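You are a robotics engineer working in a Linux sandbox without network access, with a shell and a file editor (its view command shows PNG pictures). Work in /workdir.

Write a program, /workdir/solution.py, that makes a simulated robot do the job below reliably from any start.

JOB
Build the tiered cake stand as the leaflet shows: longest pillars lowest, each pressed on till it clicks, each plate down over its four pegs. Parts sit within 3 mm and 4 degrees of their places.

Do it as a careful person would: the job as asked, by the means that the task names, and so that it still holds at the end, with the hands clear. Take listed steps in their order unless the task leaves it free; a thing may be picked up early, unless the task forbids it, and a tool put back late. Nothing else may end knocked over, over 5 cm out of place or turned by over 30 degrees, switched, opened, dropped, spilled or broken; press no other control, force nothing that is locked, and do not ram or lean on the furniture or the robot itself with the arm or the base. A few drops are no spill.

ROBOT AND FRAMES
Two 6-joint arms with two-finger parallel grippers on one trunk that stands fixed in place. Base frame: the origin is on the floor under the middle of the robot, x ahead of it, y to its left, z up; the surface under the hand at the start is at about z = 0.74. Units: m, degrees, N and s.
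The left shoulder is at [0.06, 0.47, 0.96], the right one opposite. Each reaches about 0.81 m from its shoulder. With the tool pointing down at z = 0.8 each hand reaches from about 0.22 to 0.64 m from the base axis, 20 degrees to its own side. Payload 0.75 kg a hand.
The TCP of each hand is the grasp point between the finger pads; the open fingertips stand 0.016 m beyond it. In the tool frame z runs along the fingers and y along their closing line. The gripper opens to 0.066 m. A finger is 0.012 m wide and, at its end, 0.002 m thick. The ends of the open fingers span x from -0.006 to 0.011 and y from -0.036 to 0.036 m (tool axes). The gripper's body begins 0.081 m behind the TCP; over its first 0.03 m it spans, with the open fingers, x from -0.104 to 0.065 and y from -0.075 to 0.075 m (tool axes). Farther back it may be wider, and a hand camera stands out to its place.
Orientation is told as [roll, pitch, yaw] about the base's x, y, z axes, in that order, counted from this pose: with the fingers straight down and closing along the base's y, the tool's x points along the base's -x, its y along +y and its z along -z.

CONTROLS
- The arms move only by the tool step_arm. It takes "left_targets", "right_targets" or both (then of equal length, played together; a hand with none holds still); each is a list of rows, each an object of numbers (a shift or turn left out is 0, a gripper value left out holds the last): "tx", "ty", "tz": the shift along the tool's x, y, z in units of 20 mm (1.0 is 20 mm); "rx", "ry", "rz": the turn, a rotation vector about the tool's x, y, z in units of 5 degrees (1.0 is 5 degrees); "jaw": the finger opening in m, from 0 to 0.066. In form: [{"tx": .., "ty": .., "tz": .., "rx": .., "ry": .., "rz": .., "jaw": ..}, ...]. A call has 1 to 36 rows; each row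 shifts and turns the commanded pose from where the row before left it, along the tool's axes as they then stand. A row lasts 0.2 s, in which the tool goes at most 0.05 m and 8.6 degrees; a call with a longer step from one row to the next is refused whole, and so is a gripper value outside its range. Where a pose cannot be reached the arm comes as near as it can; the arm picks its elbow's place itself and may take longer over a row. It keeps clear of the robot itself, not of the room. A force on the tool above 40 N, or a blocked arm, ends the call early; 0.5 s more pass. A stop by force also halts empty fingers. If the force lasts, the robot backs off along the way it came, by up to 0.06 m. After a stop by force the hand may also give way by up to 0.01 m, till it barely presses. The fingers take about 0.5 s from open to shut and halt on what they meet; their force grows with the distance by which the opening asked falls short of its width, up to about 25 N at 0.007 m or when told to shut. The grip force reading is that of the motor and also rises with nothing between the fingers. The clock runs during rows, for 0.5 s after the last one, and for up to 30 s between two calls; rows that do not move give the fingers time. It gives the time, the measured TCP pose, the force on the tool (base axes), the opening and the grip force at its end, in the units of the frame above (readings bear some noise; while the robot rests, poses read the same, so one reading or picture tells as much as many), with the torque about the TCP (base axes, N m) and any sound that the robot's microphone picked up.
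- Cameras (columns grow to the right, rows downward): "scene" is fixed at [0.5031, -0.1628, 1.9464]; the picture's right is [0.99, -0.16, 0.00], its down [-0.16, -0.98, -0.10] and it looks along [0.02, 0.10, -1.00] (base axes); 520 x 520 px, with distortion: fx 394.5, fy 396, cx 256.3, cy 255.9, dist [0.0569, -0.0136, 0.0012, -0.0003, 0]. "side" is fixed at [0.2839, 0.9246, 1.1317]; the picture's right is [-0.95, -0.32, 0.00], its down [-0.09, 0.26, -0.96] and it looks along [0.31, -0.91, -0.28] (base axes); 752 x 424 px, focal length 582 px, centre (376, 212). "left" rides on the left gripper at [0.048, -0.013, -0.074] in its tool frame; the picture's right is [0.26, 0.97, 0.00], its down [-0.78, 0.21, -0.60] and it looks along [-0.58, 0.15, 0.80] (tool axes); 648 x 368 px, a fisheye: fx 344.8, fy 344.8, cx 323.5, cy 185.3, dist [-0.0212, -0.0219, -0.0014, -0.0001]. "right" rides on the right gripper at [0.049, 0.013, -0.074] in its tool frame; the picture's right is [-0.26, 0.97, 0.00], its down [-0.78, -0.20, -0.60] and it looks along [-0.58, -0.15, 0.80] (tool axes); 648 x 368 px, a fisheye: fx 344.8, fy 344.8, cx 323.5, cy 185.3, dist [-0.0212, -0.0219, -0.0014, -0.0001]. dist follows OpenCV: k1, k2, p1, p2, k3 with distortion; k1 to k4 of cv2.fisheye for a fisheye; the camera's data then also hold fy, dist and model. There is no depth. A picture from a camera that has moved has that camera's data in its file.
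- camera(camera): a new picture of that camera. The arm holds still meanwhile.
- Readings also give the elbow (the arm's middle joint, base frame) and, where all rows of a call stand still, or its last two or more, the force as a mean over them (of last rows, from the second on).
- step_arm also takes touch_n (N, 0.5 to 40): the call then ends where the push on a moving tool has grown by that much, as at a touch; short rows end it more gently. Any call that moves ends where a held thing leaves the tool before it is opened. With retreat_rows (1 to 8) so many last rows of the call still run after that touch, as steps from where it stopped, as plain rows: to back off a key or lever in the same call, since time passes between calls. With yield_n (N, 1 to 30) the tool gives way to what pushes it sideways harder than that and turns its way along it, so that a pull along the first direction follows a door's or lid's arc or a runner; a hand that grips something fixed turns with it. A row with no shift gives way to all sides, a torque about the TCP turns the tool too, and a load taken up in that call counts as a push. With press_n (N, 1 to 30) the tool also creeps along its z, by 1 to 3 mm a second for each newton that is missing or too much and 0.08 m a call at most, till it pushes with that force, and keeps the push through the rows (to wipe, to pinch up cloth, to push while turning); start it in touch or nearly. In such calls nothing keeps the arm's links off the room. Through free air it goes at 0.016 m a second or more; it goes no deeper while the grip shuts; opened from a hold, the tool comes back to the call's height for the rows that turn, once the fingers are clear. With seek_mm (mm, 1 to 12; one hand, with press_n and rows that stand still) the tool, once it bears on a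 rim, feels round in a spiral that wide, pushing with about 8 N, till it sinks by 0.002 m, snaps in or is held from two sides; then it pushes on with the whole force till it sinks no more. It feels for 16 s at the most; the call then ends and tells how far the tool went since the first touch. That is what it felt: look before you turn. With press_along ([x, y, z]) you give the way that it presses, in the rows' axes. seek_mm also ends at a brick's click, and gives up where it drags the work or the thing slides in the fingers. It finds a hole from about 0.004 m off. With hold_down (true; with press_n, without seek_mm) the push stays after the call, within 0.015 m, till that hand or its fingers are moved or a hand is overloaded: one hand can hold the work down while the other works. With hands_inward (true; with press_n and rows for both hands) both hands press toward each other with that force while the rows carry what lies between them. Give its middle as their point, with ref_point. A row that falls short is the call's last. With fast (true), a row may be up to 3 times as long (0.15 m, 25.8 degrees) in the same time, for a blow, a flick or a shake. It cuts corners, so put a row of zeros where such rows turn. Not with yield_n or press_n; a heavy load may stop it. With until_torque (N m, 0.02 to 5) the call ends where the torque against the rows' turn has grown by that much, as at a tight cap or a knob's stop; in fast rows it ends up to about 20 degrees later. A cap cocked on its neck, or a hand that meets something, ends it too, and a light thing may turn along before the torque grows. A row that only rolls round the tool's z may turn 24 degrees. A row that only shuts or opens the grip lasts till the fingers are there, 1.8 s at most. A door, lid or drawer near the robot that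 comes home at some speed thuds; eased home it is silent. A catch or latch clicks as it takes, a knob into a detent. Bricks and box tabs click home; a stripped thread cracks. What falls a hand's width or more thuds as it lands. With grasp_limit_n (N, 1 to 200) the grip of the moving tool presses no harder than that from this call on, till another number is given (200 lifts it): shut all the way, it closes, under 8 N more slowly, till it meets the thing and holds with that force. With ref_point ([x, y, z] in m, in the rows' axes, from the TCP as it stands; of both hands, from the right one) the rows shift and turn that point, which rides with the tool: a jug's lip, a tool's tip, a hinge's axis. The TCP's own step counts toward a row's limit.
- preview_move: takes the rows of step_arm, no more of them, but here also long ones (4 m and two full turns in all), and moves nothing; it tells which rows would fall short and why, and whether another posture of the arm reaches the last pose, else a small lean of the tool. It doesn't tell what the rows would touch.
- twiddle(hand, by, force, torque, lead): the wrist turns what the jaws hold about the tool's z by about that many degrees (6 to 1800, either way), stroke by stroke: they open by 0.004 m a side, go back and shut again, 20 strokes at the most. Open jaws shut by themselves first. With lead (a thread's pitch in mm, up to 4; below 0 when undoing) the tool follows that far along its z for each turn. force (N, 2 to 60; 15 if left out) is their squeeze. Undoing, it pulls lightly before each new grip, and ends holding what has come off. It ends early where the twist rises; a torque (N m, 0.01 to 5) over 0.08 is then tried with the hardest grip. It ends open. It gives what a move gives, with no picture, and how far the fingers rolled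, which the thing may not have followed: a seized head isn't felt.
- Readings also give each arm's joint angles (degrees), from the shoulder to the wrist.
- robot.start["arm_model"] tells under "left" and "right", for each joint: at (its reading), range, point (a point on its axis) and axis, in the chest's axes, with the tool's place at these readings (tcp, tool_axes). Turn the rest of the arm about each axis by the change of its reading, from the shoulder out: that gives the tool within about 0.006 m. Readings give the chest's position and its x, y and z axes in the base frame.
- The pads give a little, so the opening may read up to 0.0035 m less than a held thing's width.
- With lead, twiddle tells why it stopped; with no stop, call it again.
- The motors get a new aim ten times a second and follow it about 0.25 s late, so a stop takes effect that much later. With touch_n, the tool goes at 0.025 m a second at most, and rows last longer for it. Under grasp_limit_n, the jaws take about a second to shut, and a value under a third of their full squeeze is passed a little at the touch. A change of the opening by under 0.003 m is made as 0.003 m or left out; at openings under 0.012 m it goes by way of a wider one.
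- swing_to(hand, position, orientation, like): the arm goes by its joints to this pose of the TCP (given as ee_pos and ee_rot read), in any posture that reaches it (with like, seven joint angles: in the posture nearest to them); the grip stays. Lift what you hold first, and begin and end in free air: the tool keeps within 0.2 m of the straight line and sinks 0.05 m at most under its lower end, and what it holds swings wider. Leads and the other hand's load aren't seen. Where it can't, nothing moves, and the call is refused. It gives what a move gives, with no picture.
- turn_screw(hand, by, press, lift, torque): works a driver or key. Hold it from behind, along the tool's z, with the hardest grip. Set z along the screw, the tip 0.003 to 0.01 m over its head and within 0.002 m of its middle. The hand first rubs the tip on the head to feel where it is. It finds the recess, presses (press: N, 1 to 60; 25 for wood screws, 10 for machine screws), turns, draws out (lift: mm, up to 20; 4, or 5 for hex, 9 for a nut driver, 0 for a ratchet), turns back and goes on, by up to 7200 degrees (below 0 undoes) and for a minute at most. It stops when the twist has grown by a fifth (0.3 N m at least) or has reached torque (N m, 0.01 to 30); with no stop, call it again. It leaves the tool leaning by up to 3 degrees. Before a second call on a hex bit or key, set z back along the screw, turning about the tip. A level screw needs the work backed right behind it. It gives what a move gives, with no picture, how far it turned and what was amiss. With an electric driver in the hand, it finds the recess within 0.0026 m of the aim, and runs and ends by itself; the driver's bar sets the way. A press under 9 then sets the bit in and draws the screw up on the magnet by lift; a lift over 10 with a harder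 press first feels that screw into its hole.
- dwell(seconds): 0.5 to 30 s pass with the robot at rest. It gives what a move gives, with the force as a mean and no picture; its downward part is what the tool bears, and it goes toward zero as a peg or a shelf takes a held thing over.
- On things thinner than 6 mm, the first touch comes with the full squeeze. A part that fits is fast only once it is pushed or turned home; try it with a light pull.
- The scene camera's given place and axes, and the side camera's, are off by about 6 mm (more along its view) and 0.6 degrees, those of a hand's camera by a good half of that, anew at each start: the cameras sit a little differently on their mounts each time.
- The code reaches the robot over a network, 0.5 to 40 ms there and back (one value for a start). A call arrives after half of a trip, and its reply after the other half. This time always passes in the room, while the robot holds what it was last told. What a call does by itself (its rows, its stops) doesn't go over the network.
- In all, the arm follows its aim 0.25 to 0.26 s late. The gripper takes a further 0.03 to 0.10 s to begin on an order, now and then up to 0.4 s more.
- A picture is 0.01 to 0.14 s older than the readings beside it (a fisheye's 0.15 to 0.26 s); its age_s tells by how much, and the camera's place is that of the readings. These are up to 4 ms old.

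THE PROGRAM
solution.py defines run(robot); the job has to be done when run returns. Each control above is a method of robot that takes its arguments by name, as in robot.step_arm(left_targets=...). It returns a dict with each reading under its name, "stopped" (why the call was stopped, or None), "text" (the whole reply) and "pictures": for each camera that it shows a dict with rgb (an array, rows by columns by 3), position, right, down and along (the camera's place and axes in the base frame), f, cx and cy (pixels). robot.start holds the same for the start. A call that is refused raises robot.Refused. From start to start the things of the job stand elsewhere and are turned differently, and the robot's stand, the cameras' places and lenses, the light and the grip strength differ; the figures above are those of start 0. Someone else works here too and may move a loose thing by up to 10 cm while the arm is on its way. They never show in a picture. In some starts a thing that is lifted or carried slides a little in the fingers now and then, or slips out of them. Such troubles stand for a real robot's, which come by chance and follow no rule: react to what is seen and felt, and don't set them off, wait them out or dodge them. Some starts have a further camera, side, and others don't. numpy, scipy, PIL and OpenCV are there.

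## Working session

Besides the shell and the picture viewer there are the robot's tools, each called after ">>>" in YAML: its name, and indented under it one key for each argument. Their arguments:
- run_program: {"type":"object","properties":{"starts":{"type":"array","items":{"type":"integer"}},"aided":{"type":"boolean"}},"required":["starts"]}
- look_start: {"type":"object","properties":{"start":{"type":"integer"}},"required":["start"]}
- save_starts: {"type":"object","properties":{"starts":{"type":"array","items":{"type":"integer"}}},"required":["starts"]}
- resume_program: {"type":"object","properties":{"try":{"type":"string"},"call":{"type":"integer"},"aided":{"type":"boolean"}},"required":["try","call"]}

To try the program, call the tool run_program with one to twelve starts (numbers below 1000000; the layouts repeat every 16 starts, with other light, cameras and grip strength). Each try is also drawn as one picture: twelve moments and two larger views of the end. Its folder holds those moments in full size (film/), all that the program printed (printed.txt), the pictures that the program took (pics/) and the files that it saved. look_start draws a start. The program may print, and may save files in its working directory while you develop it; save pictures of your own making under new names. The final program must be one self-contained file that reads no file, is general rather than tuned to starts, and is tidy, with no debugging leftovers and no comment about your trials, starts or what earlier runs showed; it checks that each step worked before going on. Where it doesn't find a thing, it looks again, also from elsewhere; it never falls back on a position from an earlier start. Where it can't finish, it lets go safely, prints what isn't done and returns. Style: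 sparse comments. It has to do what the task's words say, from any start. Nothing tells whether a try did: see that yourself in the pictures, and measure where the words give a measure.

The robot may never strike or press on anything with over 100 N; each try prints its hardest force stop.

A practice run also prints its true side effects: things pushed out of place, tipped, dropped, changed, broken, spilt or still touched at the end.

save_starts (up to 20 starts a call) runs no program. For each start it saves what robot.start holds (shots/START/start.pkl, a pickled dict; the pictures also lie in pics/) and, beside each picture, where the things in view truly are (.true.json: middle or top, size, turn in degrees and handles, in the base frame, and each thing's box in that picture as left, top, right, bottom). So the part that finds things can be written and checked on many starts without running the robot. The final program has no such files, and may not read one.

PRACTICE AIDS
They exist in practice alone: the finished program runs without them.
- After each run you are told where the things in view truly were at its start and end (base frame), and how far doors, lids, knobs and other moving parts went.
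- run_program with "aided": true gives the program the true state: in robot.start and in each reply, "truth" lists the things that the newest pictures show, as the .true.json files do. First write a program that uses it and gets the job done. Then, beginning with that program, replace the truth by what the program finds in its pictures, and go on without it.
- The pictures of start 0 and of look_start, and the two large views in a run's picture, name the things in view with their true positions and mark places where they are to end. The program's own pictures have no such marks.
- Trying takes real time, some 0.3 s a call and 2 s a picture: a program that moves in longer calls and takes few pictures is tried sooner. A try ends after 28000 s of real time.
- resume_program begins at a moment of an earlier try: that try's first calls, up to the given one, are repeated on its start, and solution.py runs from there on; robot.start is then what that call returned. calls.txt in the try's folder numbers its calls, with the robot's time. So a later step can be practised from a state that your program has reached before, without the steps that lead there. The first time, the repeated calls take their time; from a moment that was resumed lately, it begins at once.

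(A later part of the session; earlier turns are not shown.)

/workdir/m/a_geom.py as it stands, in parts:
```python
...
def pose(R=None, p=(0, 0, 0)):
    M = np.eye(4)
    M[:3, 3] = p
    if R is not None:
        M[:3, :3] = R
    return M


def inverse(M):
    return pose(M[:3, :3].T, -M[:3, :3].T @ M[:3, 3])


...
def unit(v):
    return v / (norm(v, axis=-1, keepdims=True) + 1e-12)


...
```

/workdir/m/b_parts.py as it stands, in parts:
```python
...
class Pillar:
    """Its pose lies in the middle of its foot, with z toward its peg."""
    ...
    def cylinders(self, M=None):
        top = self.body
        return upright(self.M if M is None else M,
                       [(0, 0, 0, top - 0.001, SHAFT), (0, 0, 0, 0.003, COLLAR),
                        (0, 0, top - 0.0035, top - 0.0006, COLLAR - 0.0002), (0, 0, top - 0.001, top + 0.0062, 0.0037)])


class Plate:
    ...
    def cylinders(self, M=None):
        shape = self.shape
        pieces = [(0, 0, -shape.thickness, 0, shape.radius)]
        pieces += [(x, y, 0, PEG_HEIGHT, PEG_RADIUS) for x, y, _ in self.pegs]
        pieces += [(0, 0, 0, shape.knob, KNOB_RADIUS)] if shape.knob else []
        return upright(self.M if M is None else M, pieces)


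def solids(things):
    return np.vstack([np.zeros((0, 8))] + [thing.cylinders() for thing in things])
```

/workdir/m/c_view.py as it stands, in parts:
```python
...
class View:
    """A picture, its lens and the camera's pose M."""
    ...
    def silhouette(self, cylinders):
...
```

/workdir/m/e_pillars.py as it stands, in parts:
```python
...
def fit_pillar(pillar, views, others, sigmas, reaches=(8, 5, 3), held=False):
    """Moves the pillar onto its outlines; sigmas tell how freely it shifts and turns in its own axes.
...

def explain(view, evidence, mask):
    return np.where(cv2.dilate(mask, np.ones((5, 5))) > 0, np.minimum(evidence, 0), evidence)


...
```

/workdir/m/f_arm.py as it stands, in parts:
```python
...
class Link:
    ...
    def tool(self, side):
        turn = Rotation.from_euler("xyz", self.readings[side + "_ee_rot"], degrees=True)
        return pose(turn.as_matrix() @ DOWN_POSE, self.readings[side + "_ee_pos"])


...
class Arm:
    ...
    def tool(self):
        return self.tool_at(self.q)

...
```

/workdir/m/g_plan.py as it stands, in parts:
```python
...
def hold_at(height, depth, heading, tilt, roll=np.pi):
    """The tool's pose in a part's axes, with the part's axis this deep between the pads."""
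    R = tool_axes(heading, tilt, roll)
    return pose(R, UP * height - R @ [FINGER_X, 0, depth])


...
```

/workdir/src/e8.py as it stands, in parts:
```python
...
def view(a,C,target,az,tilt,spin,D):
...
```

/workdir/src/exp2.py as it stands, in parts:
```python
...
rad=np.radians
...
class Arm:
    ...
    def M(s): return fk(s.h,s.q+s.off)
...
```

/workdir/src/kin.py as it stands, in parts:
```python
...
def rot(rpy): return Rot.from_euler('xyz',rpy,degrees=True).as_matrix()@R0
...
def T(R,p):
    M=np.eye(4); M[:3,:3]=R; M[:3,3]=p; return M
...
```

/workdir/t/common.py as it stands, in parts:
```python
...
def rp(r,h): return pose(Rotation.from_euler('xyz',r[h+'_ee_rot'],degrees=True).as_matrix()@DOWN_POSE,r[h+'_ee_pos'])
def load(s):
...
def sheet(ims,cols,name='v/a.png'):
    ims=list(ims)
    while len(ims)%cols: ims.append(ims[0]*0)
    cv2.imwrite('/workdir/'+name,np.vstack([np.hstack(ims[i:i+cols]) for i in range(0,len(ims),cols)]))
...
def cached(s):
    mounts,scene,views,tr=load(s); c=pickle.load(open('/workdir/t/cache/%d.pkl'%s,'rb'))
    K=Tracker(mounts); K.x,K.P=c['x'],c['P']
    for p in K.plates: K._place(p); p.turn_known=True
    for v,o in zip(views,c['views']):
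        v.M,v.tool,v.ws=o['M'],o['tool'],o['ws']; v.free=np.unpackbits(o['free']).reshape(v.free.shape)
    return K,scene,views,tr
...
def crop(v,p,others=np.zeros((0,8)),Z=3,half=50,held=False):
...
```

```bash
cd /workdir; cat m/g_plan.py
```

```text
# ---------------------------------------------------------------- planning

TRAY, TRAY_RIM, ABOVE_CLUTTER = TABLE + 0.008, TABLE + 0.011, TABLE + 0.085
GRIP_HEIGHT = 0.042, 0.032, 0.022
GRIP_ANGLES = 45, 50, 40, 55, 60, 65, 70
SWING_ROOM = 0.022
Choice = namedtuple("Choice", "cost M jaw")
NO_CHOICE = Choice(np.inf, None, None)
Plan = namedtuple("Plan", "cost arm part pick rest")
NO_PLAN = Plan(np.inf, None, None, None, None)


def cheapest(options, default=NO_CHOICE):
    return min([default, *options], key=lambda option: option.cost)


@functools.lru_cache(None)
def hand_points(side, jaw):
    """Points all over the hand, in the tool's axes."""
    def prism(outline, half, y=0.0):
        return [(x, y + sign * half, z) for x, z in outline for sign in (1, -1)]

    hulls = finger_hulls(jaw) + [
        prism([(-0.017, -0.075), (0.020, -0.075), (0.020, -0.105), (-0.017, -0.105)], 0.077),
        prism([(-0.104, -0.104), (-0.116, -0.125), (-0.038, -0.150), (-0.038, -0.092)], 0.030),
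        prism([(0.057, -0.075), (0.066, -0.088), (0.020, -0.110), (0.040, -0.070)], 0.019, 0.013 * SIDES[side]),
        prism([(-0.040, -0.140), (0.040, -0.140), (0.040, -0.240), (-0.040, -0.240)], 0.040)]
    points = np.vstack([np.linspace(a, b, int(norm(np.subtract(a, b)) / (0.006 if i < 2 else 0.016)) + 2)
                        for i, hull in enumerate(hulls) for a, b in itertools.combinations(hull, 2)])
    return points[np.unique((points / 0.003).round(), axis=0, return_index=True)[1]]


def laden_points(arm):
    """Points all over the hand and what it holds."""
    points = [hand_points(arm.side, round(max(arm.jaw, arm.opening), 2))]
    for row in arm.part.cylinders(inverse(arm.hold)) if arm.part else ():
        points += [apply(along(row[3:6], row[:3]), ring(r, int(400 * r) + 5, z))
                   for z in (0, row[6]) for r in np.arange(row[7], 0, -0.015)]
    return np.vstack(points)


def hold_at(height, depth, heading, tilt, roll=np.pi):
    """The tool's pose in a part's axes, with the part's axis this deep between the pads."""
    R = tool_axes(heading, tilt, roll)
    return pose(R, UP * height - R @ [FINGER_X, 0, depth])


def pinch(heading, tilt, roll=np.pi):
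    """A hold on a knob or peg, with the fingertips just above the plate."""
    return hold_at(0.003 + 0.008 * np.cos(tilt) + 0.005 * np.sin(tilt), 0.008, heading, tilt, roll)


def fingers_down(M, hold):
    """The tool's pose for a pillar lying at M, rolled so that the fingers come from above."""
    return along(M[:3, 2], M[:3, 3]) @ pose(rot(2, -np.pi / 2 - np.arctan2(hold[1, 2], hold[0, 2]))) @ hold


def strain(q):
    """Grows toward the ends of the joints' ranges and the straight wrist."""
    free = np.degrees(np.minimum(q - SAFE_LOW, SAFE_HIGH - q))
    return np.exp(-free / [10, 4, 6, 15, 6, 4]).sum()


class World:
    """What stands where, and how much room it leaves the hands."""

    def __init__(self, plates):
        self.plates, self.loose = plates, []
        self.back = np.inf
        self.squeeze = 0.0

    @property
    def top(self):
        return [plate for plate in self.plates if plate.placed][-1]

    def obstacles(self, *left_out):
        things = self.plates + self.loose + [pillar for plate in self.plates for pillar in plate.pillars()]
        return solids(thing for thing in things if thing not in left_out and thing.M is not None)

    def room(self, M, points, cylinders, floor=TRAY_RIM, tip_floor=None):
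        """The least gap around a tool's points, less an allowance that grows away from the fingertips."""
        reach, points = norm(points, axis=1), apply(M, points)
        gaps = np.minimum(points[:, 2] - np.where(reach < 0.04, tip_floor or floor, floor), points[:, 0] - 0.17)
        behind = (points[:, 1] > self.plates[0].M[1, 3] + 0.1) & (points[:, 2] < 1.05)
        gaps[behind] = np.minimum(gaps[behind], self.back - points[behind, 0])
        tops = np.maximum(cylinders[:, 2], cylinders[:, 2] + cylinders[:, 5] * cylinders[:, 6])
        near = (norm(cylinders[:, :2] - M[:2, 3], axis=1) < cylinders[:, 6] + cylinders[:, 7] + 0.25)
        near &= tops > points[:, 2].min() - 0.06
        low = points[:, 2] < tops[near].max(initial=0) + 0.06
        if low.any():
            gaps[low] = np.minimum(gaps[low], cylinder_gaps(points[low], cylinders[near]).min(1))
        return min((gaps - 0.0015 - 0.035 * np.minimum(reach, 0.15)).min(), 0.04)

    def choose(self, arm, poses, jaws, cylinders, tip_floor=None, rise=0.05, shoulder_limit=np.inf):
        """The best of these poses for the hand to come straight down to, and to open or shut in."""
        best = NO_CHOICE
        for M in poses:
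            qs = arm.solve(M), arm.solve(moved(M, UP * rise))
            if qs[0] is None or qs[1] is None or qs[0][1] > shoulder_limit or np.abs(qs[0] - qs[1]).max() > rad(45):
                continue
            for jaw in jaws:
                cost = max(map(strain, qs)) + 40 * (jaws[0] - jaw)
                points, room = hand_points(arm.side, jaw), np.inf
                for lift in (0, 0.015, 0.04):
                    if cost < best.cost and room > 0:
                        gap = self.room(moved(M, UP * lift), points, cylinders, tip_floor=tip_floor)
                        room = min(room, gap + self.squeeze)
                if 0 < room < np.inf:
                    best = cheapest([Choice(cost + 3 * np.exp(-room / 0.003), M, jaw)], best)
        return best

    def pick(self, arm, pillar, degrees, roll=np.pi, height=None):
        """The best way to take a pillar with the fingers at this angle to its axis."""
        others, height, tilt = self.obstacles(pillar), height or GRIP_HEIGHT[pillar.tier], rad(degrees)
        if pillar.standing:
            poses = [pillar.M @ hold_at(height, 0.005, heading, tilt, roll) for heading in rad(np.arange(0, 360, 10))]
            return self.choose(arm, poses, (0.044, 0.038), others)
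        M = fingers_down(pillar.M, hold_at(height, 0.008, 0, tilt, roll))
        return self.choose(arm, [M], (0.044, 0.038, 0.032), others, M[2, 3] - 0.03)

    def any_picks(self, arm, pillar):
        """Ways to take a pillar that need not suit setting it on a peg."""
        if pillar.standing:
            return [self.pick(arm, pillar, degrees, roll) for degrees in (40, 50) for roll in (0, np.pi)]
        heights = {round(h, 3) for h in (0.021, pillar.body / 2, pillar.body - 0.025)}
        picks = [self.pick(arm, pillar, degrees, roll, height)
                 for degrees in range(45, 140, 15) for roll in (0, np.pi) for height in heights]
        if pillar.body < WIDE - 0.018:
            middle = along(pillar.M[:3, 2], apply(pillar.M, UP * (pillar.body / 2 + 0.004))) @ pose(rot(0, -np.pi / 2))
            poses = [middle @ hold_at(0, 0.008, 0, rad(degrees), roll)
                     for degrees in range(-45, 46, 15) for roll in (0, np.pi)]
            by_ends = self.choose(arm, poses, (WIDE,), self.obstacles(pillar), middle[2, 3] - 0.03)
            picks.append(by_ends._replace(cost=by_ends.cost + 1.5))
        return picks

    def next_peg(self, arm):
        """The empty peg farthest from this arm, so that no pillar stands in the way of a later one."""
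        plate = self.top
        return max(set(range(4)) - plate.filled, key=lambda i: norm(apply(plate.M, plate.pegs[i]) - shoulder(arm.side)))

    def seat(self, arm, hold):
        """The best way to set a pillar that is held so on the next peg, with shoulder travel left for pressing."""
        peg = self.top.pegs[self.next_peg(arm)]
        poses = [self.top.M @ pose(rot(2, turn), peg) @ hold for turn in rad(np.arange(0, 360, 5))]
        return self.choose(arm, poses, (0.044, 0.038, 0.034), self.obstacles(), rise=0.025, shoulder_limit=rad(63.2))

    def seat_costs(self, arm):
        height = GRIP_HEIGHT[self.top.level]
        return {degrees: self.seat(arm, hold_at(height, 0.007, 0, rad(degrees))).cost + abs(degrees - 47) / 25
                for degrees in GRIP_ANGLES}

    def direct_plan(self, arm, pillars, seat_costs):
        """The cheapest pick of one of these pillars that also lets the arm set it on the next peg."""
        best = NO_PLAN
        for (degrees, cost), pillar in itertools.product(seat_costs.items(), pillars):
            if cost < best.cost:
                pick = self.pick(arm, pillar, degrees)
                best = cheapest([Plan(cost + pick.cost, arm, pillar, pick, None)], best)
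        return best

    def lay_down(self, arm, pillar, hold, rest):
        """The way to lay a held pillar at a resting pose."""
        M = fingers_down(rest, hold)
        jaws = (WIDE,) if abs(hold[2, 1]) > 0.7 else (0.044,)
        return self.choose(arm, [M], jaws, self.obstacles(pillar), M[2, 3] - 0.03)

    def rests(self, arm, pillar, spots, seat_costs=None):
        """Poses to lay a pillar in with their costs, lowest for those from which it can go onto its peg."""
        others, rests = self.obstacles(pillar), []
        spots = [(cost + 8 * abs(norm((spot - shoulder(arm.side))[:2]) - 0.47) + 2 * norm(spot - pillar.middle), spot)
                 for cost, spot in spots if cylinder_gaps(spot[None] + UP * COLLAR, others).min() > pillar.body / 2 + 0.025]
        for cost, spot in sorted(spots, key=lambda item: item[0])[:8]:
            for axis in ring(1, 12):
                rest = along(axis, spot + UP * COLLAR - axis * pillar.body / 2)
                loose, self.loose = self.loose, [other for other in self.loose if other is not pillar]
                then = self.direct_plan(arm, [Pillar(pillar.tier, rest)], seat_costs).cost if seat_costs else 0
                self.loose = loose
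                rests.append((cost + min(then, 12), rest))
        return sorted(rests, key=lambda item: item[0])

    def staging_plan(self, arm, pillar, spots, seat_costs=None):
        """The cheapest way to lay a pillar somewhere better."""
        best = NO_PLAN
        picks = sorted((pick for pick in self.any_picks(arm, pillar) if pick.M is not None), key=lambda pick: pick.cost)
        for (cost, rest), pick in itertools.product(self.rests(arm, pillar, spots, seat_costs) if picks else (), picks):
            if cost + pick.cost < best.cost:
                drop = self.lay_down(arm, pillar, inverse(pillar.M) @ pick.M, rest)
                best = cheapest([Plan(cost + pick.cost + drop.cost, arm, pillar, pick, rest)], best)
        return best

    def homes(self, plate):
        """The four poses in which a plate lies over the pillars of the one below."""
        below = self.plates[plate.level - 1]
        height = PILLAR_BODY[below.level] + plate.shape.thickness
        return [below.M @ pose(rot(2, turn), UP * height) for turn in rad([45, 135, 225, 315])]

    def home_cost(self, arm, q, M):
        ends = arm.solve(M), arm.solve(moved(M, UP * 0.025))
        if ends[0] is None or ends[1] is None:
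            return np.inf
        return max(map(strain, ends)) + 2.5 * (abs(ends[0][5] - q[5]) > rad(130))

    def around(self, plate):
        """The obstacles for fingers that come down beside a plate's knob or pegs."""
        return np.vstack([self.obstacles(plate), plate.cylinders(moved(plate.M, -0.006 * UP))[:1]])

    def plate_plan(self, arm, plate):
        """The cheapest pick of a plate by its knob that also lets the arm bring it home."""
        best, others = NO_PLAN, np.vstack([self.around(plate), plate.cylinders()[1:-1]])
        for degrees, roll in [(d, np.pi) for d in range(10, 51, 5)] + [(d, 0) for d in (0, 10, 20)]:
            for heading in rad(np.arange(0, 360, 5)):
                hold = pinch(heading, rad(degrees), roll)
                q = arm.solve(plate.M @ hold)
                if q is not None:
                    cost = min(self.home_cost(arm, q, home @ hold) for home in self.homes(plate)) + abs(degrees - 20) / 40
                    if cost + strain(q) < best.cost:
                        pick = self.choose(arm, [plate.M @ hold], (0.044,), others, TABLE)
                        best = cheapest([Plan(cost + pick.cost, arm, plate, pick, None)], best)
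        return best

    def swing_room(self, arm, M, points=None):
        points = laden_points(arm) if points is None else points
        return self.room(M, points, self.obstacles(arm.part), ABOVE_CLUTTER)

    def hover(self, arm, M):
        """The lowest pose straight above M from which the arm can swing freely, or else the highest one."""
        points, q = laden_points(arm), arm.solve(M, rad(4))
        while self.swing_room(arm, M, points) < SWING_ROOM:
            higher = arm.solve(moved(M, 0.01 * UP), rad(1))
            if higher is None or (q is not None and np.abs(higher - q).max() > rad(20)):
                break
            M, q = moved(M, 0.01 * UP), higher
        return M

    def route(self, arm, goal):
        """Joint angles to pass through on the way to a goal, raising the arm as far as needed."""
        points, start, routes = laden_points(arm), arm.q, []
        needed = min([SWING_ROOM] + [self.swing_room(arm, arm.tool_at(q), points) for q in (start, goal)]) - 0.004
        for first, last in ((0, 0), (0, 6), (6, 0), (6, 6), (0, 14), (14, 0), (14, 14), (24, 24), (36, 36)):
            lifts = rad([[0, -first, 0, 0, 0, 0], [0, -last, 0, 0, 0, 0]])
            stops = [start, start + lifts[0], goal + lifts[1], goal]
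            path = np.vstack([np.linspace(a, b, int(np.abs((b - a) * [1, 1, 1, 0.4, 0.5, 0.3]).max() / rad(2.5)) + 2)
                              for a, b in zip(stops, stops[1:])])
            room = min(self.swing_room(arm, arm.tool_at(q), points) for q in path)
            routes.append((room, stops))
            if room >= needed:
                break
        room, stops = max(routes, key=lambda route: route[0])
        if room < min(needed, 0.003):
            raise Trouble("no free way for the %s arm" % arm.side)
        return stops[1:]
```

```bash
cd /workdir; cat t/common.py t/plan.py t/plan2.py t/det3.py t/cache.py; ls src runs shots | head -80
```

```text
import pickle,glob,sys,time,os
for f in sorted(glob.glob('/workdir/m/*.py')): exec(compile(open(f).read(),f,'exec'))
np.set_printoptions(precision=3,suppress=True,linewidth=220)
def rp(r,h): return pose(Rotation.from_euler('xyz',r[h+'_ee_rot'],degrees=True).as_matrix()@DOWN_POSE,r[h+'_ee_pos'])
def load(s):
    L=pickle.load(open(glob.glob('/workdir/runs/01[12]_start%d/log.pkl'%s)[0],'rb')); st=L[0]['r']
    mounts={h:inverse(rp(st,h))@camera_pose(st['pictures'][h]) for h in SIDES}
    views=[]; truth={}
    for l in L:
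        for t in l['r'].get('truth',[]): truth[(t['name'],tuple(np.round(t['centre'],2)))]=t
        if l['name']!='camera': continue
        h=list(l['r']['pictures'])[0]; v=View(l['r']['pictures'][h]); v.tag=l['tag']
        if h=='scene': scene=v; tr=l['r']['truth']; continue
        q0=rad(l['last'][h+'_joint angles'])[[0,1,3,4,5,6]]
        v.side=h; v.q=min(postures(h,v.M@inverse(mounts[h])),key=lambda q:np.abs(q-q0).sum()); v.jaw=l['last'][h+'_opening']; v.load=0.
        views.append(v)
    return mounts,scene,views,tr
def true_plates(tr):
    return [next(t for t in tr if n in t['name']) for n in ('base','large','medium cake','small')]
def sheet(ims,cols,name='v/a.png'):
    ims=list(ims)
    while len(ims)%cols: ims.append(ims[0]*0)
    cv2.imwrite('/workdir/'+name,np.vstack([np.hstack(ims[i:i+cols]) for i in range(0,len(ims),cols)]))
def calibrate(s,log=False):
    mounts,scene,views,tr=load(s); K=Tracker(mounts); TP=true_plates(tr)
    for p,t in zip(K.plates,TP):
        z=TABLE+(0.018 if p.level==0 else 0.014)
        f=find_discs(scene,p.shape,z,[0.55,0],0.6)
        if log: print(p.shape.name,[(round(float(a),2),(b[:2]-t['centre'][:2]).round(3)) for a,b in f])
        K.expect(p,pose(p=f[0][1]),0.015,0.002,rad(0.15),1.0)
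    for v in views:
        K.begin(v); v.res=[]
        for p in sorted(K.plates,key=lambda p:norm(v.project(p.M[:3,3])-[324,130])):
            v.note=None; ok=K.track(v,p,solids([o for o in K.plates if o is not p]))
            if ok is not None: v.res.append((ok,v.note))
        v.slack=K.x[K._arm(v.side)][K.SLACK].copy()
        if log: print(v.tag,[(int(a),)+tuple(map(float,b or ())) for a,b in v.res],(v.slack[:3]*1e3).round(1))
    return K,scene,views,tr
def cached(s):
    mounts,scene,views,tr=load(s); c=pickle.load(open('/workdir/t/cache/%d.pkl'%s,'rb'))
    K=Tracker(mounts); K.x,K.P=c['x'],c['P']
    for p in K.plates: K._place(p); p.turn_known=True
    for v,o in zip(views,c['views']):
        v.M,v.tool,v.ws=o['M'],o['tool'],o['ws']; v.free=np.unpackbits(o['free']).reshape(v.free.shape)
    return K,scene,views,tr
def zone(K,h):
    c=K.plates[1].M[:3,3] if h=='right' else (K.plates[2].M[:3,3]+K.plates[3].M[:3,3])/2
    return (c[:2]+[-0.32,-0.3],c[:2]+[0.08,0.2]) if h=='right' else (c[:2]+[-0.27,-0.27],c[:2]+[0.15,0.22])
def crop(v,p,others=np.zeros((0,8)),Z=3,half=50,held=False):
    c=v.project(p.middle); im=cv2.warpAffine(v.rgb[...,::-1].copy(),np.array([[Z,0,Z*(half-c[0])],[0,Z,Z*(half-c[1])]]),(2*half*Z,2*half*Z),flags=cv2.INTER_CUBIC)
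    to=lambda px:tuple(((px-c+half)*Z).round().astype(int).tolist())
    _,px,n=outline_points(v,p.cylinders())
    for a in px: cv2.circle(im,to(a),1,(255,0,0),-1)
    m,_=edge_marks(v,p,others,3,held)
    if len(m.targets):
        e,_=v.misses(m,p.M); px=v.project(apply(p.M,m.points))-e[:,None]*m.normals
        for a in px: cv2.circle(im,to(a),1,(0,0,255),-1)
    return im
exec(open('/workdir/t/common.py').read())
class FakeArm(Arm):
    def __init__(s,K,side): s.tracker=K; s.side=side; s.part=None
SH={0:(-.03,.035),2:(-.075,-.025),4:(-.01,0),6:(-.05,.01),7:(-.06,-.025),8:(0,.03),10:(-.065,.05),11:(-.04,-.02),12:(-.02,0),13:(-.08,.045),14:(-.015,-.01)}
def setup(s):
    K,scene,views,tr=cached(s); P=pickle.load(open('t/cache/p%d.pkl'%s,'rb')); W=World(K.plates)
    W.loose=[Pillar(*a) for h in P for a in P[h]]; W.back=K.plates[2].M[0,3]+0.11
    K.plates[0].M[:2,3]+=SH.get(s%16,(0,0))
    return K,W,[FakeArm(K,h) for h in SIDES]
for s in map(int,sys.argv[1:]):
    K,W,arms=setup(s); t0=time.time(); out=[]
    x0=min(p.middle[0] for p in W.loose)
    spots=[(0,np.array([x,y,TRAY])) for x in np.arange(x0+0.03,W.back-0.08,0.03) for y in np.arange(-0.62,0.42,0.03)]
    for lv in range(3):
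        pl=K.plates[lv]; n=0
        while len(pl.filled)<4:
            ps=[p for p in W.loose if p.tier==lv]
            if not ps: pl.filled=set(range(4)); out.append('none'); break
            a=arms[lv//2]; sc=W.seat_costs(a)
            P=W.direct_plan(a,ps,sc)
            if P.part is None:
                P=cheapest([W.staging_plan(a,p,spots,sc) for p in ps],NO_PLAN); n+=1
                if P.part is None or n>5:
                    out.append('[FAIL seat %.1f]'%min(sc.values())); W.loose.remove(ps[0]); pl.filled.add(W.next_peg(a)); continue
                h=inverse(P.part.M)@P.pick.M
                out.append('(%s%s/%.1f)'%('S' if P.part.standing else 'L','E' if abs(h[2,1])>.7 else '%.0f'%np.degrees(np.arccos(-h[2,2])),P.cost)); P.part.M=P.rest; continue
            p,c=P.part,P.pick; th=np.degrees(np.arccos(-c.M[:3,2]@p.M[:3,2])); out.append('%s%.0f/%.1f'%('S' if p.standing else 'L',th,P.cost))
            W.loose.remove(p); pl.filled.add(W.next_peg(a))
        nx=K.plates[lv+1]; P=cheapest([W.plate_plan(a,nx) for a in arms],NO_PLAN)
        out.append('P%.0f/%.1f |'%(np.degrees(np.arccos(-P.pick.M[2,2])),P.cost) if P.part is not None else '[XP] |')
        nx.M=W.homes(nx)[0]; nx.placed=True
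    print(s%16,'%.0fs'%(time.time()-t0),' '.join(out),flush=True)
exec(open('/workdir/t/plan.py').read().split('for s in map')[0])
for s in (29,24):
    K,W,arms=setup(s); a=arms[1]; K.plates[1].M=W.homes(K.plates[1])[0]; K.plates[1].placed=True; K.plates[0].filled=K.plates[1].filled=set(range(4))
    W.loose=[p for p in W.loose if p.tier==2]; pl=K.plates[2]; print(pl.M[:3,3],norm((pl.M[:3,3]-shoulder('left'))[:2]),np.degrees(K.joint_error('left',PARKED)))
    others=np.vstack([W.around(pl),pl.cylinders()[1:-1]])
    for d in (35,40,45,50):
      for r in (np.pi,0):
        o=[]
        for hd in np.arange(-90,90,5):
            hold=pinch(rad(hd),rad(d),r); M=pl.M@hold; q=a.solve(M)
            if q is not None: o.append('%d:q1=%.0f r=%.0f h=%.1f'%(hd,np.degrees(q[1]),1e3*W.room(M,hand_points('left',0.044),others,tip_floor=TABLE),min(W.home_cost(a,q,h@hold) for h in W.homes(pl))))
        print(d,'B' if r else 'A',' | '.join(o))
exec(open('/workdir/t/common.py').read())
cv2.setNumThreads(1)
for s in map(int,sys.argv[1:]):
    K,scene,views,tr=cached(s); TP=true_plates(tr); T=[t for t in tr if 'pillar' in t['name']]; out={}
    for h in SIDES:
        t0=time.time(); vs=[v for v in views if v.side==h]; REJ.clear()
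        f=find_pillars(vs,K.plates,[],*zone(K,h)); out[h]=[(p.tier,p.M) for p in f]
        ref=K.plates[1] if h=='right' else K.plates[2]; off=ref.M[:3,3]-np.array(TP[ref.level]['centre']); off[2]=0
        E=[]; msg=''
        for p in f:
            c=apply(p.M,UP*(p.body+0.008)/2)-off; t=min(T,key=lambda t:norm(c-t['centre'])); e=(c-t['centre'])*1e3; E.append(e)
            if norm(e[:2])>3.5 or PILLAR_NAMES[p.tier] not in t['name'] or abs(np.degrees(np.arccos(p.M[2,2]))-t['tilt'])>7: msg+=' [%s/%s %s tilt %.0f/%d %s]'%(PILLAR_NAMES[p.tier],t['name'].split()[0],e.round(),np.degrees(np.arccos(p.M[2,2])),t['tilt'],np.hstack(p.note))
        print(s,h,len(f),len(REJ),'%.1fs'%(time.time()-t0),'z',np.round(np.mean(E,0)[2],1),msg)
    pickle.dump(out,open('/workdir/t/cache/p%d.pkl'%s,'wb'))
exec(open('/workdir/t/common.py').read())
os.makedirs('/workdir/t/cache',exist_ok=True)
for s in range(16,32):
    K,scene,views,tr=calibrate(s)
    out=[]
    for v in views:
        K.begin(v); x,P=K.x.copy(),K.P.copy(); ws=[]
        for p in sorted(K.plates,key=lambda p:norm(v.project(p.M[:3,3])-[324,130])):
            if K.track(v,p,solids([o for o in K.plates if o is not p])): ws.append(v.white_of(p))
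        K._aim(v); out.append(dict(M=v.M.copy(),tool=v.tool.copy(),ws=ws,free=np.packbits(v.free)))
        K.x,K.P=x,P
        for p in K.plates: K._place(p)
    pickle.dump(dict(views=out,plates=[p.M for p in K.plates],x=K.x,P=K.P),open('/workdir/t/cache/%d.pkl'%s,'wb'))
    print(s,[ (v.tag,np.round(o['ws'][0]).astype(int).tolist()) for v,o in zip(views,out) if o['ws']][::4])
runs:
002_start10
003_start0
004_start4
005_start14
005_start9
006_start9
007_start9
008_start9
009_start9
010_start9
011_start16
011_start17
011_start18
011_start19
011_start20
011_start21
011_start22
011_start23
012_start24
012_start25
012_start26
012_start27
012_start28
012_start29
012_start30
012_start31

shots:
0
1
10
11
12
13
14
15
2
3
4
5
6
7
8
9

src:
camlib.py
e2.py
e3.py
e4.py
e5.py
e6.py
e7.py
e8.py
exp2.py
exp_common.py
kin.py
```

```bash
cd /workdir; cat src/e6.py src/e7.py src/e8.py; cat src/exp2.py | head -220
```

```text
KP=np.array([43,265,227,10,37,10.])
def jac(h,q):
    M=fk(h,q); J=np.zeros((6,6))
    for i in range(6):
        d=np.zeros(6); d[i]=1e-5; N=fk(h,q+d)
        J[:3,i]=(N[:3,3]-M[:3,3])/1e-5; J[3:,i]=Rot.from_matrix(N[:3,:3]@M[:3,:3].T).as_rotvec()/1e-5
    return J
def run(robot):
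    k=Link(robot); a=Arm(k,'right',rad([0.35,0.29,-0.29,-1.14,0.15,1.29]))
    L=pickle.load(open('/workdir/runs/007_start9/log.pkl','rb')); a.cmd=L[33]['cmd']['right']
    try:
        a.show('start'); M0=a.M; c0=a.cmd.copy(); J=jac('right',a.q+a.off); fb=np.zeros(6)
        for F in (3,6,9,12,15,18,21,24,27,30,34):
            e=M0[:3,3]-a.M[:3,3]; e[2]=0
            fb+=0.7*np.linalg.solve(J,np.r_[e,0,0,0])
            c=c0+J.T@[0,0,-F,0,0,0]/KP+fb
            r=a.send([c,c,c]); a.show('F %d'%F); print('     mean',r.get('right_mean force'),r['right_ft_torque'],'d',(a.M[:3,3]-M0[:3,3])*1e3)
            if F in (15,24): print([(t['centre'],t['tilt'],t['foot_top_z']) for t in truth(k,'') if abs(t['centre'][1])<0.06 and t['centre'][0]<0.65])
            if 'click' in r['text']: print(r['text']); break
        a.snap('press',1)
        print([(t['centre'],t['tilt'],t['foot_top_z']) for t in truth(k,'') if abs(t['centre'][1])<0.06 and t['centre'][0]<0.65])
        a.send([c0]*3); a.send([c0]*3,jaw=0.04); a.show('open'); a.snap('open',1)
        print([(t['centre'],t['tilt'],t['foot_top_z']) for t in truth(k,'') if abs(t['centre'][1])<0.06 and t['centre'][0]<0.65])
    finally: k.save()
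def run(robot):
    k=Link(robot); a=Arm(k,'right',rad([0.35,0.29,-0.29,-1.14,0.15,1.29]))
    L=pickle.load(open('/workdir/runs/008_start9/log.pkl','rb')); a.cmd=L[3]['cmd']['right']
    def tr(): print([(t['centre'],t['yaw'],t['tilt'],t['foot_top_z']) for t in truth(k,'') if 'base' in t['name'] or ('long' in t['name'] and t['centre'][1]>-0.15)])
    try:
        a.show('start'); M0=a.M
        a.send([a.q-a.edge.mean(0)]*2); a.show('relaxed'); tr()
        for i in range(1,6):
            M=T(M0[:3,:3],M0[:3,3]+np.array([-0.016,0.002,0])*i)
            a.line(M,0.004); a.show('drag %d'%i); print('   err',(a.M[:3,3]-M[:3,3])*1e3,np.degrees(ang(a.M,M))); tr()
        a.send([a.q-a.edge.mean(0)]*2); a.send([a.cmd]*2,jaw=0.04); a.show('open')
        M=a.M; M[:3,3]-=M[:3,2]*0.08; a.line(M); a.snap('end',1); tr()
    finally: k.save()
def mount(link,h):
    p=link.robot.start['pictures'][h]; R=np.array([p['right'],p['down'],p['along']],float).T; u,_,v=np.linalg.svd(R)
    return np.linalg.inv(pose(link.robot.start,h))@T(u@v,p['position'])
def view(a,C,target,az,tilt,spin,D):
    ray=C[:3,:3]@np.array([0,-0.2,0.98]); best=None
    for ds in (0,12,-12,25,-25):
        for dt in (0,8,16,24):
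            M=tool([0,0,0],az,tilt+dt,spin+ds); M[:3,3]=target-M[:3,:3]@(C[:3,3]+ray*D)
            q=a.solve(M)
            if q is None or q[2]<rad(28) or abs(q[4])<rad(12) or abs(q[3])>rad(110): continue
            c=abs(ds)/12+dt/6+np.abs(q-a.q).max()
            if best is None or c<best[0]: best=(c,q)
    return None if best is None else best[1]
def run(robot):
    k=Link(robot); arms={h:Arm(k,h,np.zeros(6)) for h in ('right','left')}
    k.log.append(dict(name='start',tag='',args={},r=robot.start,last={a:b for a,b in robot.start.items() if a!='pictures'},cmd={}))
    park=rad([-20,0,70,0,100,0])
    try:
        for a in arms.values(): a.swing(park)
        k.call('dwell',seconds=0.5)
        tr=k.call('camera',tag='scene',camera='scene')['truth']
        P={t['name'].split()[0]:np.r_[t['centre'][:2],0.755] for t in tr if 'pillar' not in t['name']}
        for h,a in arms.items():
            s=SG[h]; C=mount(k,h)
            c=P['large']+[-0.13,-0.03,0] if h=='right' else (P['medium']+P['small'])/2+[-0.03,-0.06,0]
            pl=P['large'] if h=='right' else P['medium']
            b=P['cake']; rz=lambda p:np.degrees(np.arctan2(*(p-shoulder(h))[1::-1]))
            V=[(pl,0,0,0,0.33),(c+[-0.04,0,0],0,0,0,0.32),(c+[0,0,0],0,25,0,0.32),(c+[0,0.06*s,0],90*s,10,0,0.3),(c+[0,-0.05*s,0],-90*s,10,0,0.3),
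               (b,rz(b)+20*s,20,0,0.3),(b,rz(b)-25*s,45,180,0.28),(c+[0.06,0,0],-15*s,24,180,0.33),(c+[-0.06,0,0],-15*s,20,180,0.33),
               (c+[-0.03,0.07,0],-40*s,40,180,0.235),(c+[-0.03,-0.07,0],-50*s,35,180,0.235),(pl,rz(pl)-20*s,45,180,0.235)]
            for i,v in enumerate(V):
                q=view(a,C,*v)
                if q is None: print(h,i,'no view'); continue
                q0=a.q; lo=min((fk(h,q0+(q-q0)*t)@np.array([[0,0,.016,1],[-.116,0,-.125,1],[.065,0,-.088,1]]).T)[2].min() for t in np.linspace(0,1,20))
                if lo<0.855: continue
                a.swing(q,hold=2); k.call('camera',tag='%s%d'%(h,i),camera=h)
            a.swing(a.solve(up(a.M,0.08)) if a.solve(up(a.M,0.08)) is not None else a.q); a.swing(park)
    finally: k.save()
import time, pickle, os, glob
np.set_printoptions(precision=4,suppress=True,linewidth=200)
rad=np.radians
def tool(pos, az, tilt, spin=0):
    return T(Rz(rad(az))@Ry(-rad(tilt))@R0@Rz(rad(spin)), pos)
def ang(A,B): return Rot.from_matrix(A[:3,:3].T@B[:3,:3]).magnitude()
class Link:
    def __init__(s,robot): s.robot=robot; s.r=robot.start; s.log=[]; s.arms={}
    def call(s,name,tag='',**k):
        r=getattr(s.robot,name)(**k)
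        if 'left_ee_pos' in r: s.r=r
        s.log.append(dict(name=name,tag=tag,args=k,r=r,last={a:b for a,b in s.r.items() if a!='pictures'},cmd={h:a.cmd.copy() for h,a in s.arms.items()}))
        extra=[l for l in r['text'].split('\n') if not l.startswith(('left','right','chest','clock','taken','truth'))]
        if extra: print('   #',len(s.log),extra)
        return r
    def save(s): pickle.dump(s.log,open('log.pkl','wb'))
class Arm:
    def __init__(s,link,h,off):
        s.link=link; s.h=h; s.off=off; link.arms[h]=s; s.cmd=s.q
        s.edge=rad([[-0.2,-0.25,-0.4,-0.1,-0.05,-0.1],[0.05,1.25,0.25,0.3,0.3,0.1]])
    @property
    def q(s):
        q0=joints(s.link.r,s.h); c=ik(s.h,pose(s.link.r,s.h))
        return min(c,key=lambda q:np.abs(q-q0).sum()) if c else q0
    @property
    def M(s): return fk(s.h,s.q+s.off)
    def solve(s,M,near=None):
        near=s.q if near is None else near
        c=[q-s.off for q in ik(s.h,M)]; c=[q for q in c if np.all(q>LO+.02) and np.all(q<HI-.02)]
        return min(c,key=lambda q:np.abs(q-near).sum()) if c else None
    def send(s,cs,jaw=None,**k):
        rows=[]
        for c in cs:
            c0=s.cmd; n=1
            while True:
                Ms=[fk(s.h,c0+(c-c0)*i/n) for i in range(n+1)]
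                if all(np.linalg.norm(a[:3,3]-b[:3,3])<0.04 and ang(a,b)<rad(8.3) for a,b in zip(Ms,Ms[1:])): break
                n+=1
            for a,b in zip(Ms,Ms[1:]):
                D=np.linalg.inv(a)@b
                row=dict(zip(('tx','ty','tz','rx','ry','rz'),map(float,[*D[:3,3]/0.02,*Rot.from_matrix(D[:3,:3]).as_rotvec(degrees=True)/5])))
                if jaw is not None: row['jaw']=jaw
                rows.append(row)
            s.cmd=c
        for i in range(0,len(rows),36): r=s.link.call('step_arm',**{s.h+'_targets':rows[i:i+36]},**k)
        return r
    def follow(s,qs,hold=0,**k):
        q=s.q; lag=q-s.cmd; cs=[]; at=q.copy()
        for g in qs:
            e=g-at; up=e>rad(0.04); dn=e<-rad(0.04)
            far=np.abs(g-q)>rad(0.6)
            lag=np.where(up,np.where(far,s.edge[0],np.minimum(lag,s.edge[0])),np.where(dn,np.where(far,s.edge[1],np.maximum(lag,s.edge[1])),lag))
            at=np.where(up|dn,g,at); cs.append(at-lag)
        return s.send(cs+[cs[-1]]*hold,**k)
    def swing(s,g,**k):
        q=s.q; return s.follow([q+(g-q)*t for t in (0.9,0.97,1)],**k)
    def line(s,M,step=0.01,**k):
        A=s.M; v=Rot.from_matrix(A[:3,:3].T@M[:3,:3]).as_rotvec(); n=int(max(1,np.ceil(np.linalg.norm(M[:3,3]-A[:3,3])/step),np.ceil(np.linalg.norm(v)/rad(5))))
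        qs=[s.q]
        for i in range(1,n+1): qs.append(s.solve(T(A[:3,:3]@Rot.from_rotvec(v*i/n).as_matrix(),A[:3,3]+(M[:3,3]-A[:3,3])*i/n),qs[-1]))
        return s.follow(qs[1:],**k)
    def trim(s,M,tol=0.0008,n=5):
        out=[]
        for i in range(n+1):
            e=s.M[:3,3]-M[:3,3]; out.append(np.round(e*1e3,1))
            if np.linalg.norm(e*[1,1,0.6])<tol or i==n: break
            s.follow([s.solve(M)])
        print('  trim',*out,'ang %.1f'%np.degrees(ang(s.M,M)))
    def show(s,tag=''):
        r=s.link.r; h=s.h; M=s.M
        print(tag,len(s.link.log),r['clock'],'pos',M[:3,3],'tilt %.1f'%np.degrees(np.arccos(-M[2,2])),'lag',np.round(np.degrees(s.q-s.cmd),2),'F',r[h+'_contact_force'],'o',r[h+'_opening'],r[h+'_finger_force'],r['stopped'])
    def snap(s,tag='',side=False):
        s.link.call('dwell',seconds=0.5); s.link.call('camera',tag=tag,camera=s.h)
        if side: s.link.call('camera',tag=tag,camera='side')
def up(M,z): M=M.copy(); M[2,3]+=z; return M
def truth(link,name): return [t for t in link.call('camera',camera='scene')['truth'] if name in t['name']]
```

View /workdir/start0/pics/000_scene.png

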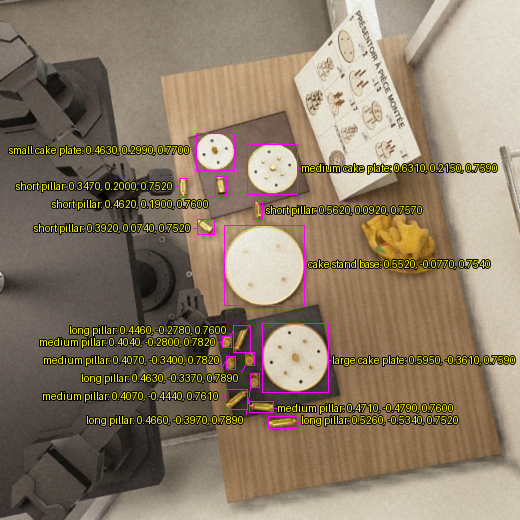

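```bash
cd /workdir; cat t/top.py; cat > t/held.py <<'E'
exec(open('/workdir/t/common.py').read())
L=pickle.load(open('runs/007_start9/log.pkl','rb'))
for i,l in enumerate(L):
    if l['name']=='camera': print(i,l['tag'],list(l['r']['pictures']),l['last']['right_opening'])
ims=[l['r']['pictures']['right']['rgb'][...,::-1] for l in L if l['name']=='camera' and 'right' in l['r']['pictures']]
sheet(ims[-6:],2)
E
python3 t/held.py
```

```text
exec(open('/workdir/t/common.py').read())
ims=[]
for s in (21,17,19,20,25,28,30,31):
    K,scene,views,tr=cached(s)
    grid=np.stack(np.meshgrid(np.arange(0.9,0.2,-0.002),np.arange(0.55,-0.7,-0.002),indexing='ij'),-1); g=np.dstack([grid,np.full(grid.shape[:2],TABLE)])
    px=scene.project(g); im=cv2.remap(scene.rgb[...,::-1].copy(),px.astype(np.float32),None,cv2.INTER_CUBIC)
    for h in SIDES:
        c=shoulder(h); cv2.circle(im,(int((0.55-c[1])/0.002),int((0.9-c[0])/0.002)),int(0.69/0.002),(0,0,255),1)
    cv2.putText(im,str(s%16),(5,20),0,0.7,(0,0,255),2); ims.append(im)
    gm=sample(cv2.blur(scene.gold,(3,3)),px); 
sheet(ims,3)
5 pre ['right'] 0.0449
6 pre ['side'] 0.0449
13 at ['right'] 0.0449
14 at ['side'] 0.0449
17 held ['right'] 0.0158
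18 held ['side'] 0.0158
21 held ['right'] 0.0155
22 held ['side'] 0.0155
27 peg ['right'] 0.0155
28 peg ['side'] 0.0155
34 peg ['right'] 0.0155
35 peg ['side'] 0.0155
36  ['scene'] 0.0155
39 press ['right'] 0.0152
40 press ['side'] 0.0152
43 press ['right'] 0.0139
44 press ['side'] 0.0139
47 press ['right'] 0.0132
48 press ['side'] 0.0132
49  ['scene'] 0.0132
```

View /workdir/v/a.png

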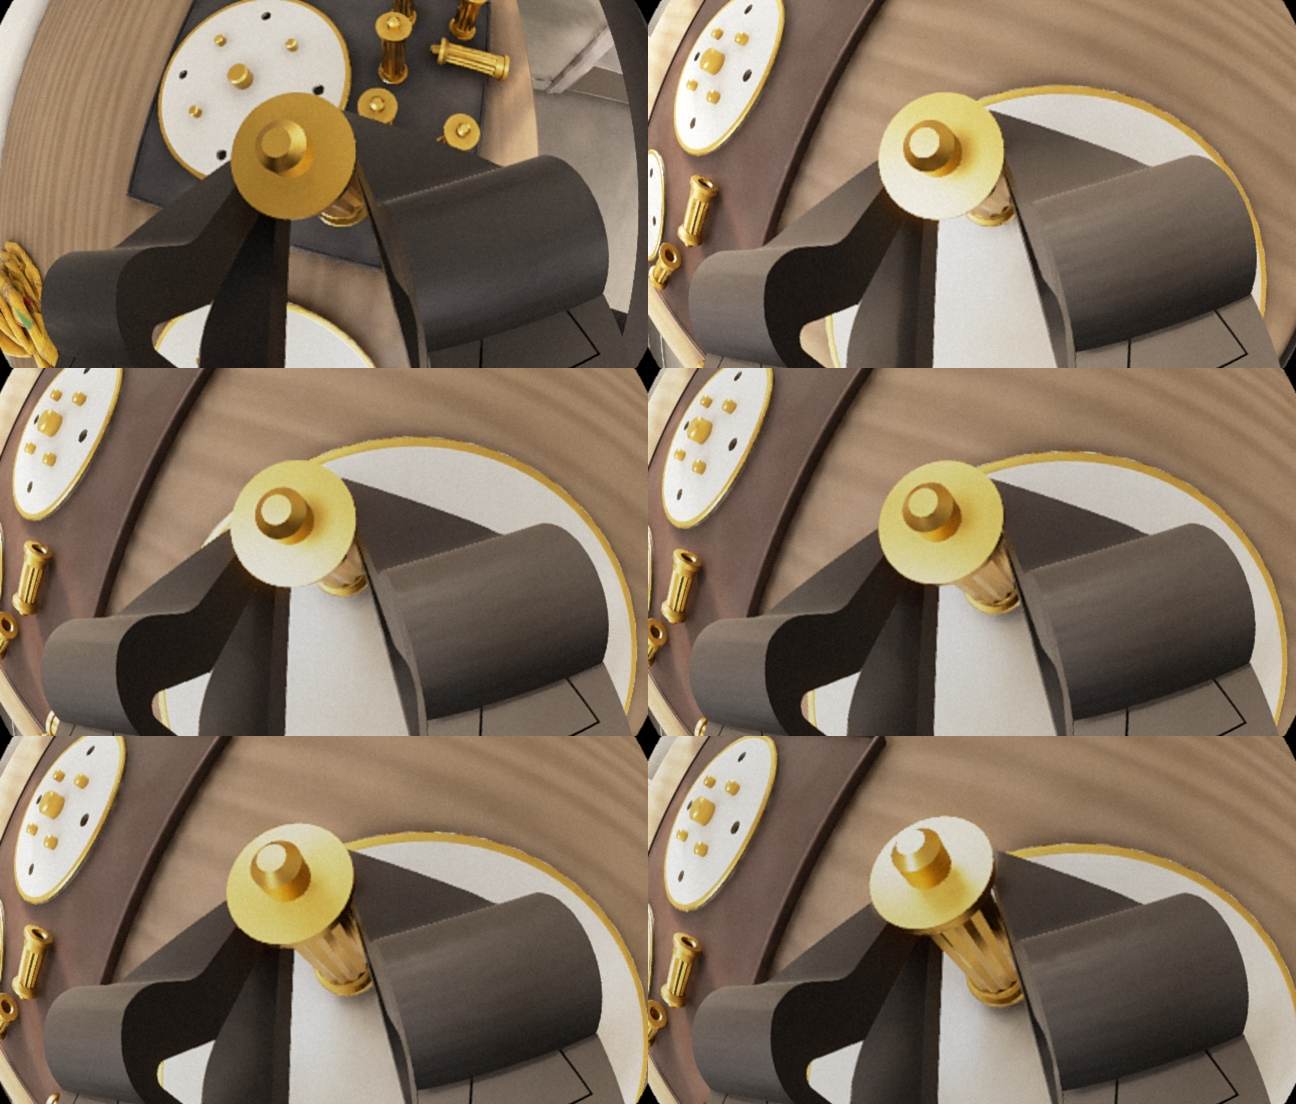

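```bash
cd /workdir; cat >> m/e_pillars.py <<'E'
E
python3 - <<'E'
import re
s=open('/workdir/m/e_pillars.py').read()
s=s.replace('''def explain(view''','''def fit_held(pillar, view):
    """Fits a pillar that lies between the pads, where it can slide and lean. Gives the share found."""
    axis, middle = pillar.M[:3, 2], pillar.middle
    x, y, z = view.tool[:3, :3].T
    axis, middle = unit(axis - y * (axis @ y)), middle - y * ((middle - view.tool[:3, 3]) @ y)
    first = pose(np.stack([np.cross(y, axis), y, axis], 1), middle - axis * pillar.body / 2)
    pads = pose(p=UP * ((view.tool[:3, 3] - first[:3, 3]) @ axis))
    evidence, trials = [np.clip((view.gold - 0.3) / 0.1, -1, 1)], []
    for lean, across, slide in itertools.product(range(-18, 19, 6), range(-6, 7, 3), range(-8, 9, 4)):
        trial = Pillar(pillar.tier, first @ pads @ pose(rot(1, rad(lean)), [across / 1e3, 0, slide / 1e3]) @ inverse(pads))
        trials.append((float((evidence[0] * view.silhouette(trial.cylinders())).sum()), trial))
    trials = [Pillar(pillar.tier, first)] + [trial for _, trial in sorted(trials, key=lambda item: -item[0])[:3]]
    shares = [fit_pillar(trial, [view], solids([]), [0.004, 0.001, 0.004, 0.015, 0.1, 1e-4], (14, 9, 5, 3, 3), True)
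              for trial in trials]
    pillar.notes = [(round(s, 2), (inverse(first) @ t.M)[:3, 2:].T.round(4).tolist()) for s, t in zip(shares, trials)]  # DEV
    pillar.M = trials[int(np.argmax(shares))].M
    return max(shares)


def explain(view''')
open('/workdir/m/e_pillars.py','w').write(s)
E
cat > t/held.py <<'E'
exec(open('/workdir/t/common.py').read())
L=pickle.load(open('runs/007_start9/log.pkl','rb'))
K,_,_,_=cached(25)
ims=[]
for i in (17,21,27,34,39,43,47):
    l=L[i]; v=View(l['r']['pictures']['right']); v.tool=np.eye(4); v.jaw=l['last']['right_opening']
    v.M=inverse(rp(l['last'],'right'))@v.M
    p=Pillar(0,inverse(hold_at(0.042,0.007,0,rad(45))))
    t0=time.time(); s=fit_held(p,v); print(i,round(s,2),'%.1fs'%(time.time()-t0),p.M[:3,3]*1e3,np.degrees(np.arccos(-p.M[2,2])).round(1)); print('    ',p.notes)
    ims.append(crop(v,p,Z=2,half=110,held=True))
sheet(ims,4)
E
python3 t/held.py
```

```text
17 0.74 0.2s [-30.332  -0.708  32.146] 43.2
     [(np.float64(0.12), [[0.0246, 0.0001, 0.9997], [0.0001, -0.0, 0.0024]]), (np.float64(0.74), [[0.0312, -0.0045, 0.9995], [0.0061, -0.0007, 0.0004]]), (np.float64(0.74), [[0.0327, -0.0048, 0.9995], [0.006, -0.0007, 0.0003]]), (np.float64(0.73), [[0.1011, -0.0035, 0.9949], [0.0011, -0.0007, 0.0003]])]
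21 0.62 0.2s [-29.566  -0.661  33.353] 41.9
     [(np.float64(0.1), [[-0.0823, -0.0003, 0.9966], [0.0021, -0.0, 0.0009]]), (np.float64(0.62), [[0.0541, -0.0047, 0.9985], [0.0047, -0.0007, 0.0001]]), (np.float64(0.58), [[0.0484, -0.0045, 0.9988], [0.0051, -0.0007, 0.0001]]), (np.float64(0.57), [[0.1608, -0.0039, 0.987], [-0.003, -0.0006, 0.0003]])]
27 0.15 0.2s [-18.485   0.437  53.232] 26.8
     [(np.float64(0.11), [[-0.0118, -0.0007, 0.9999], [0.0014, -0.0001, -0.0031]]), (np.float64(0.11), [[0.3286, 0.0055, 0.9444], [-0.02, 0.0006, -0.0057]]), (np.float64(0.06), [[0.2236, 0.0048, 0.9747], [-0.012, 0.0004, -0.008]]), (np.float64(0.15), [[0.3132, 0.0043, 0.9497], [-0.0172, 0.0004, -0.0062]])]
34 0.38 0.2s [-19.05   -0.627  45.823] 29.5
     [(np.float64(0.13), [[0.0399, -0.0007, 0.9992], [-0.0026, 0.0002, -0.0008]]), (np.float64(0.28), [[0.3444, -0.008, 0.9388], [-0.0178, -0.0007, -0.0008]]), (np.float64(0.38), [[0.267, -0.0071, 0.9637], [-0.0116, -0.0006, -0.0013]]), (np.float64(0.32), [[0.1633, -0.0073, 0.9866], [-0.0046, -0.0007, -0.0035]])]
39 0.57 0.2s [-31.092  -0.634  30.953] 43.6
     [(np.float64(0.02), [[0.0176, 0.0024, 0.9998], [0.0002, 0.0002, -0.0004]]), (np.float64(0.36), [[0.3513, -0.003, 0.9363], [-0.0165, -0.0005, 0.0032]]), (np.float64(0.51), [[0.1566, -0.004, 0.9877], [-0.0011, -0.0004, 0.0024]]), (np.float64(0.57), [[0.025, -0.0055, 0.9997], [0.0075, -0.0006, 0.0007]])]
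43 0.26 0.2s [-13.687   0.087  38.783] 28.1
     [(np.float64(0.02), [[-0.0402, 0.0009, 0.9992], [-0.0004, 0.0001, -0.0]]), (np.float64(0.26), [[0.2903, 0.0019, 0.9569], [-0.0104, 0.0001, 0.0074]]), (np.float64(0.26), [[0.1808, -0.0034, 0.9835], [-0.0032, -0.0003, 0.0041]]), (np.float64(0.03), [[0.3207, -0.0, 0.9472], [-0.0107, -0.0, 0.0021]])]
47 0.14 0.2s [-27.953   0.409  37.927] 47.5
     [(np.float64(0.14), [[-0.0432, 0.0059, 0.9991], [0.0003, 0.0004, -0.002]]), (np.float64(0.04), [[0.2174, -0.0003, 0.9761], [-0.0032, -0.0, -0.007]]), (np.float64(0.0), [[0.309, 0.0, 0.9511], [-0.0108, 0.0, -0.0058]]), (np.float64(0.11), [[0.1953, -0.0062, 0.9807], [-0.003, -0.0006, -0.0019]])]
```

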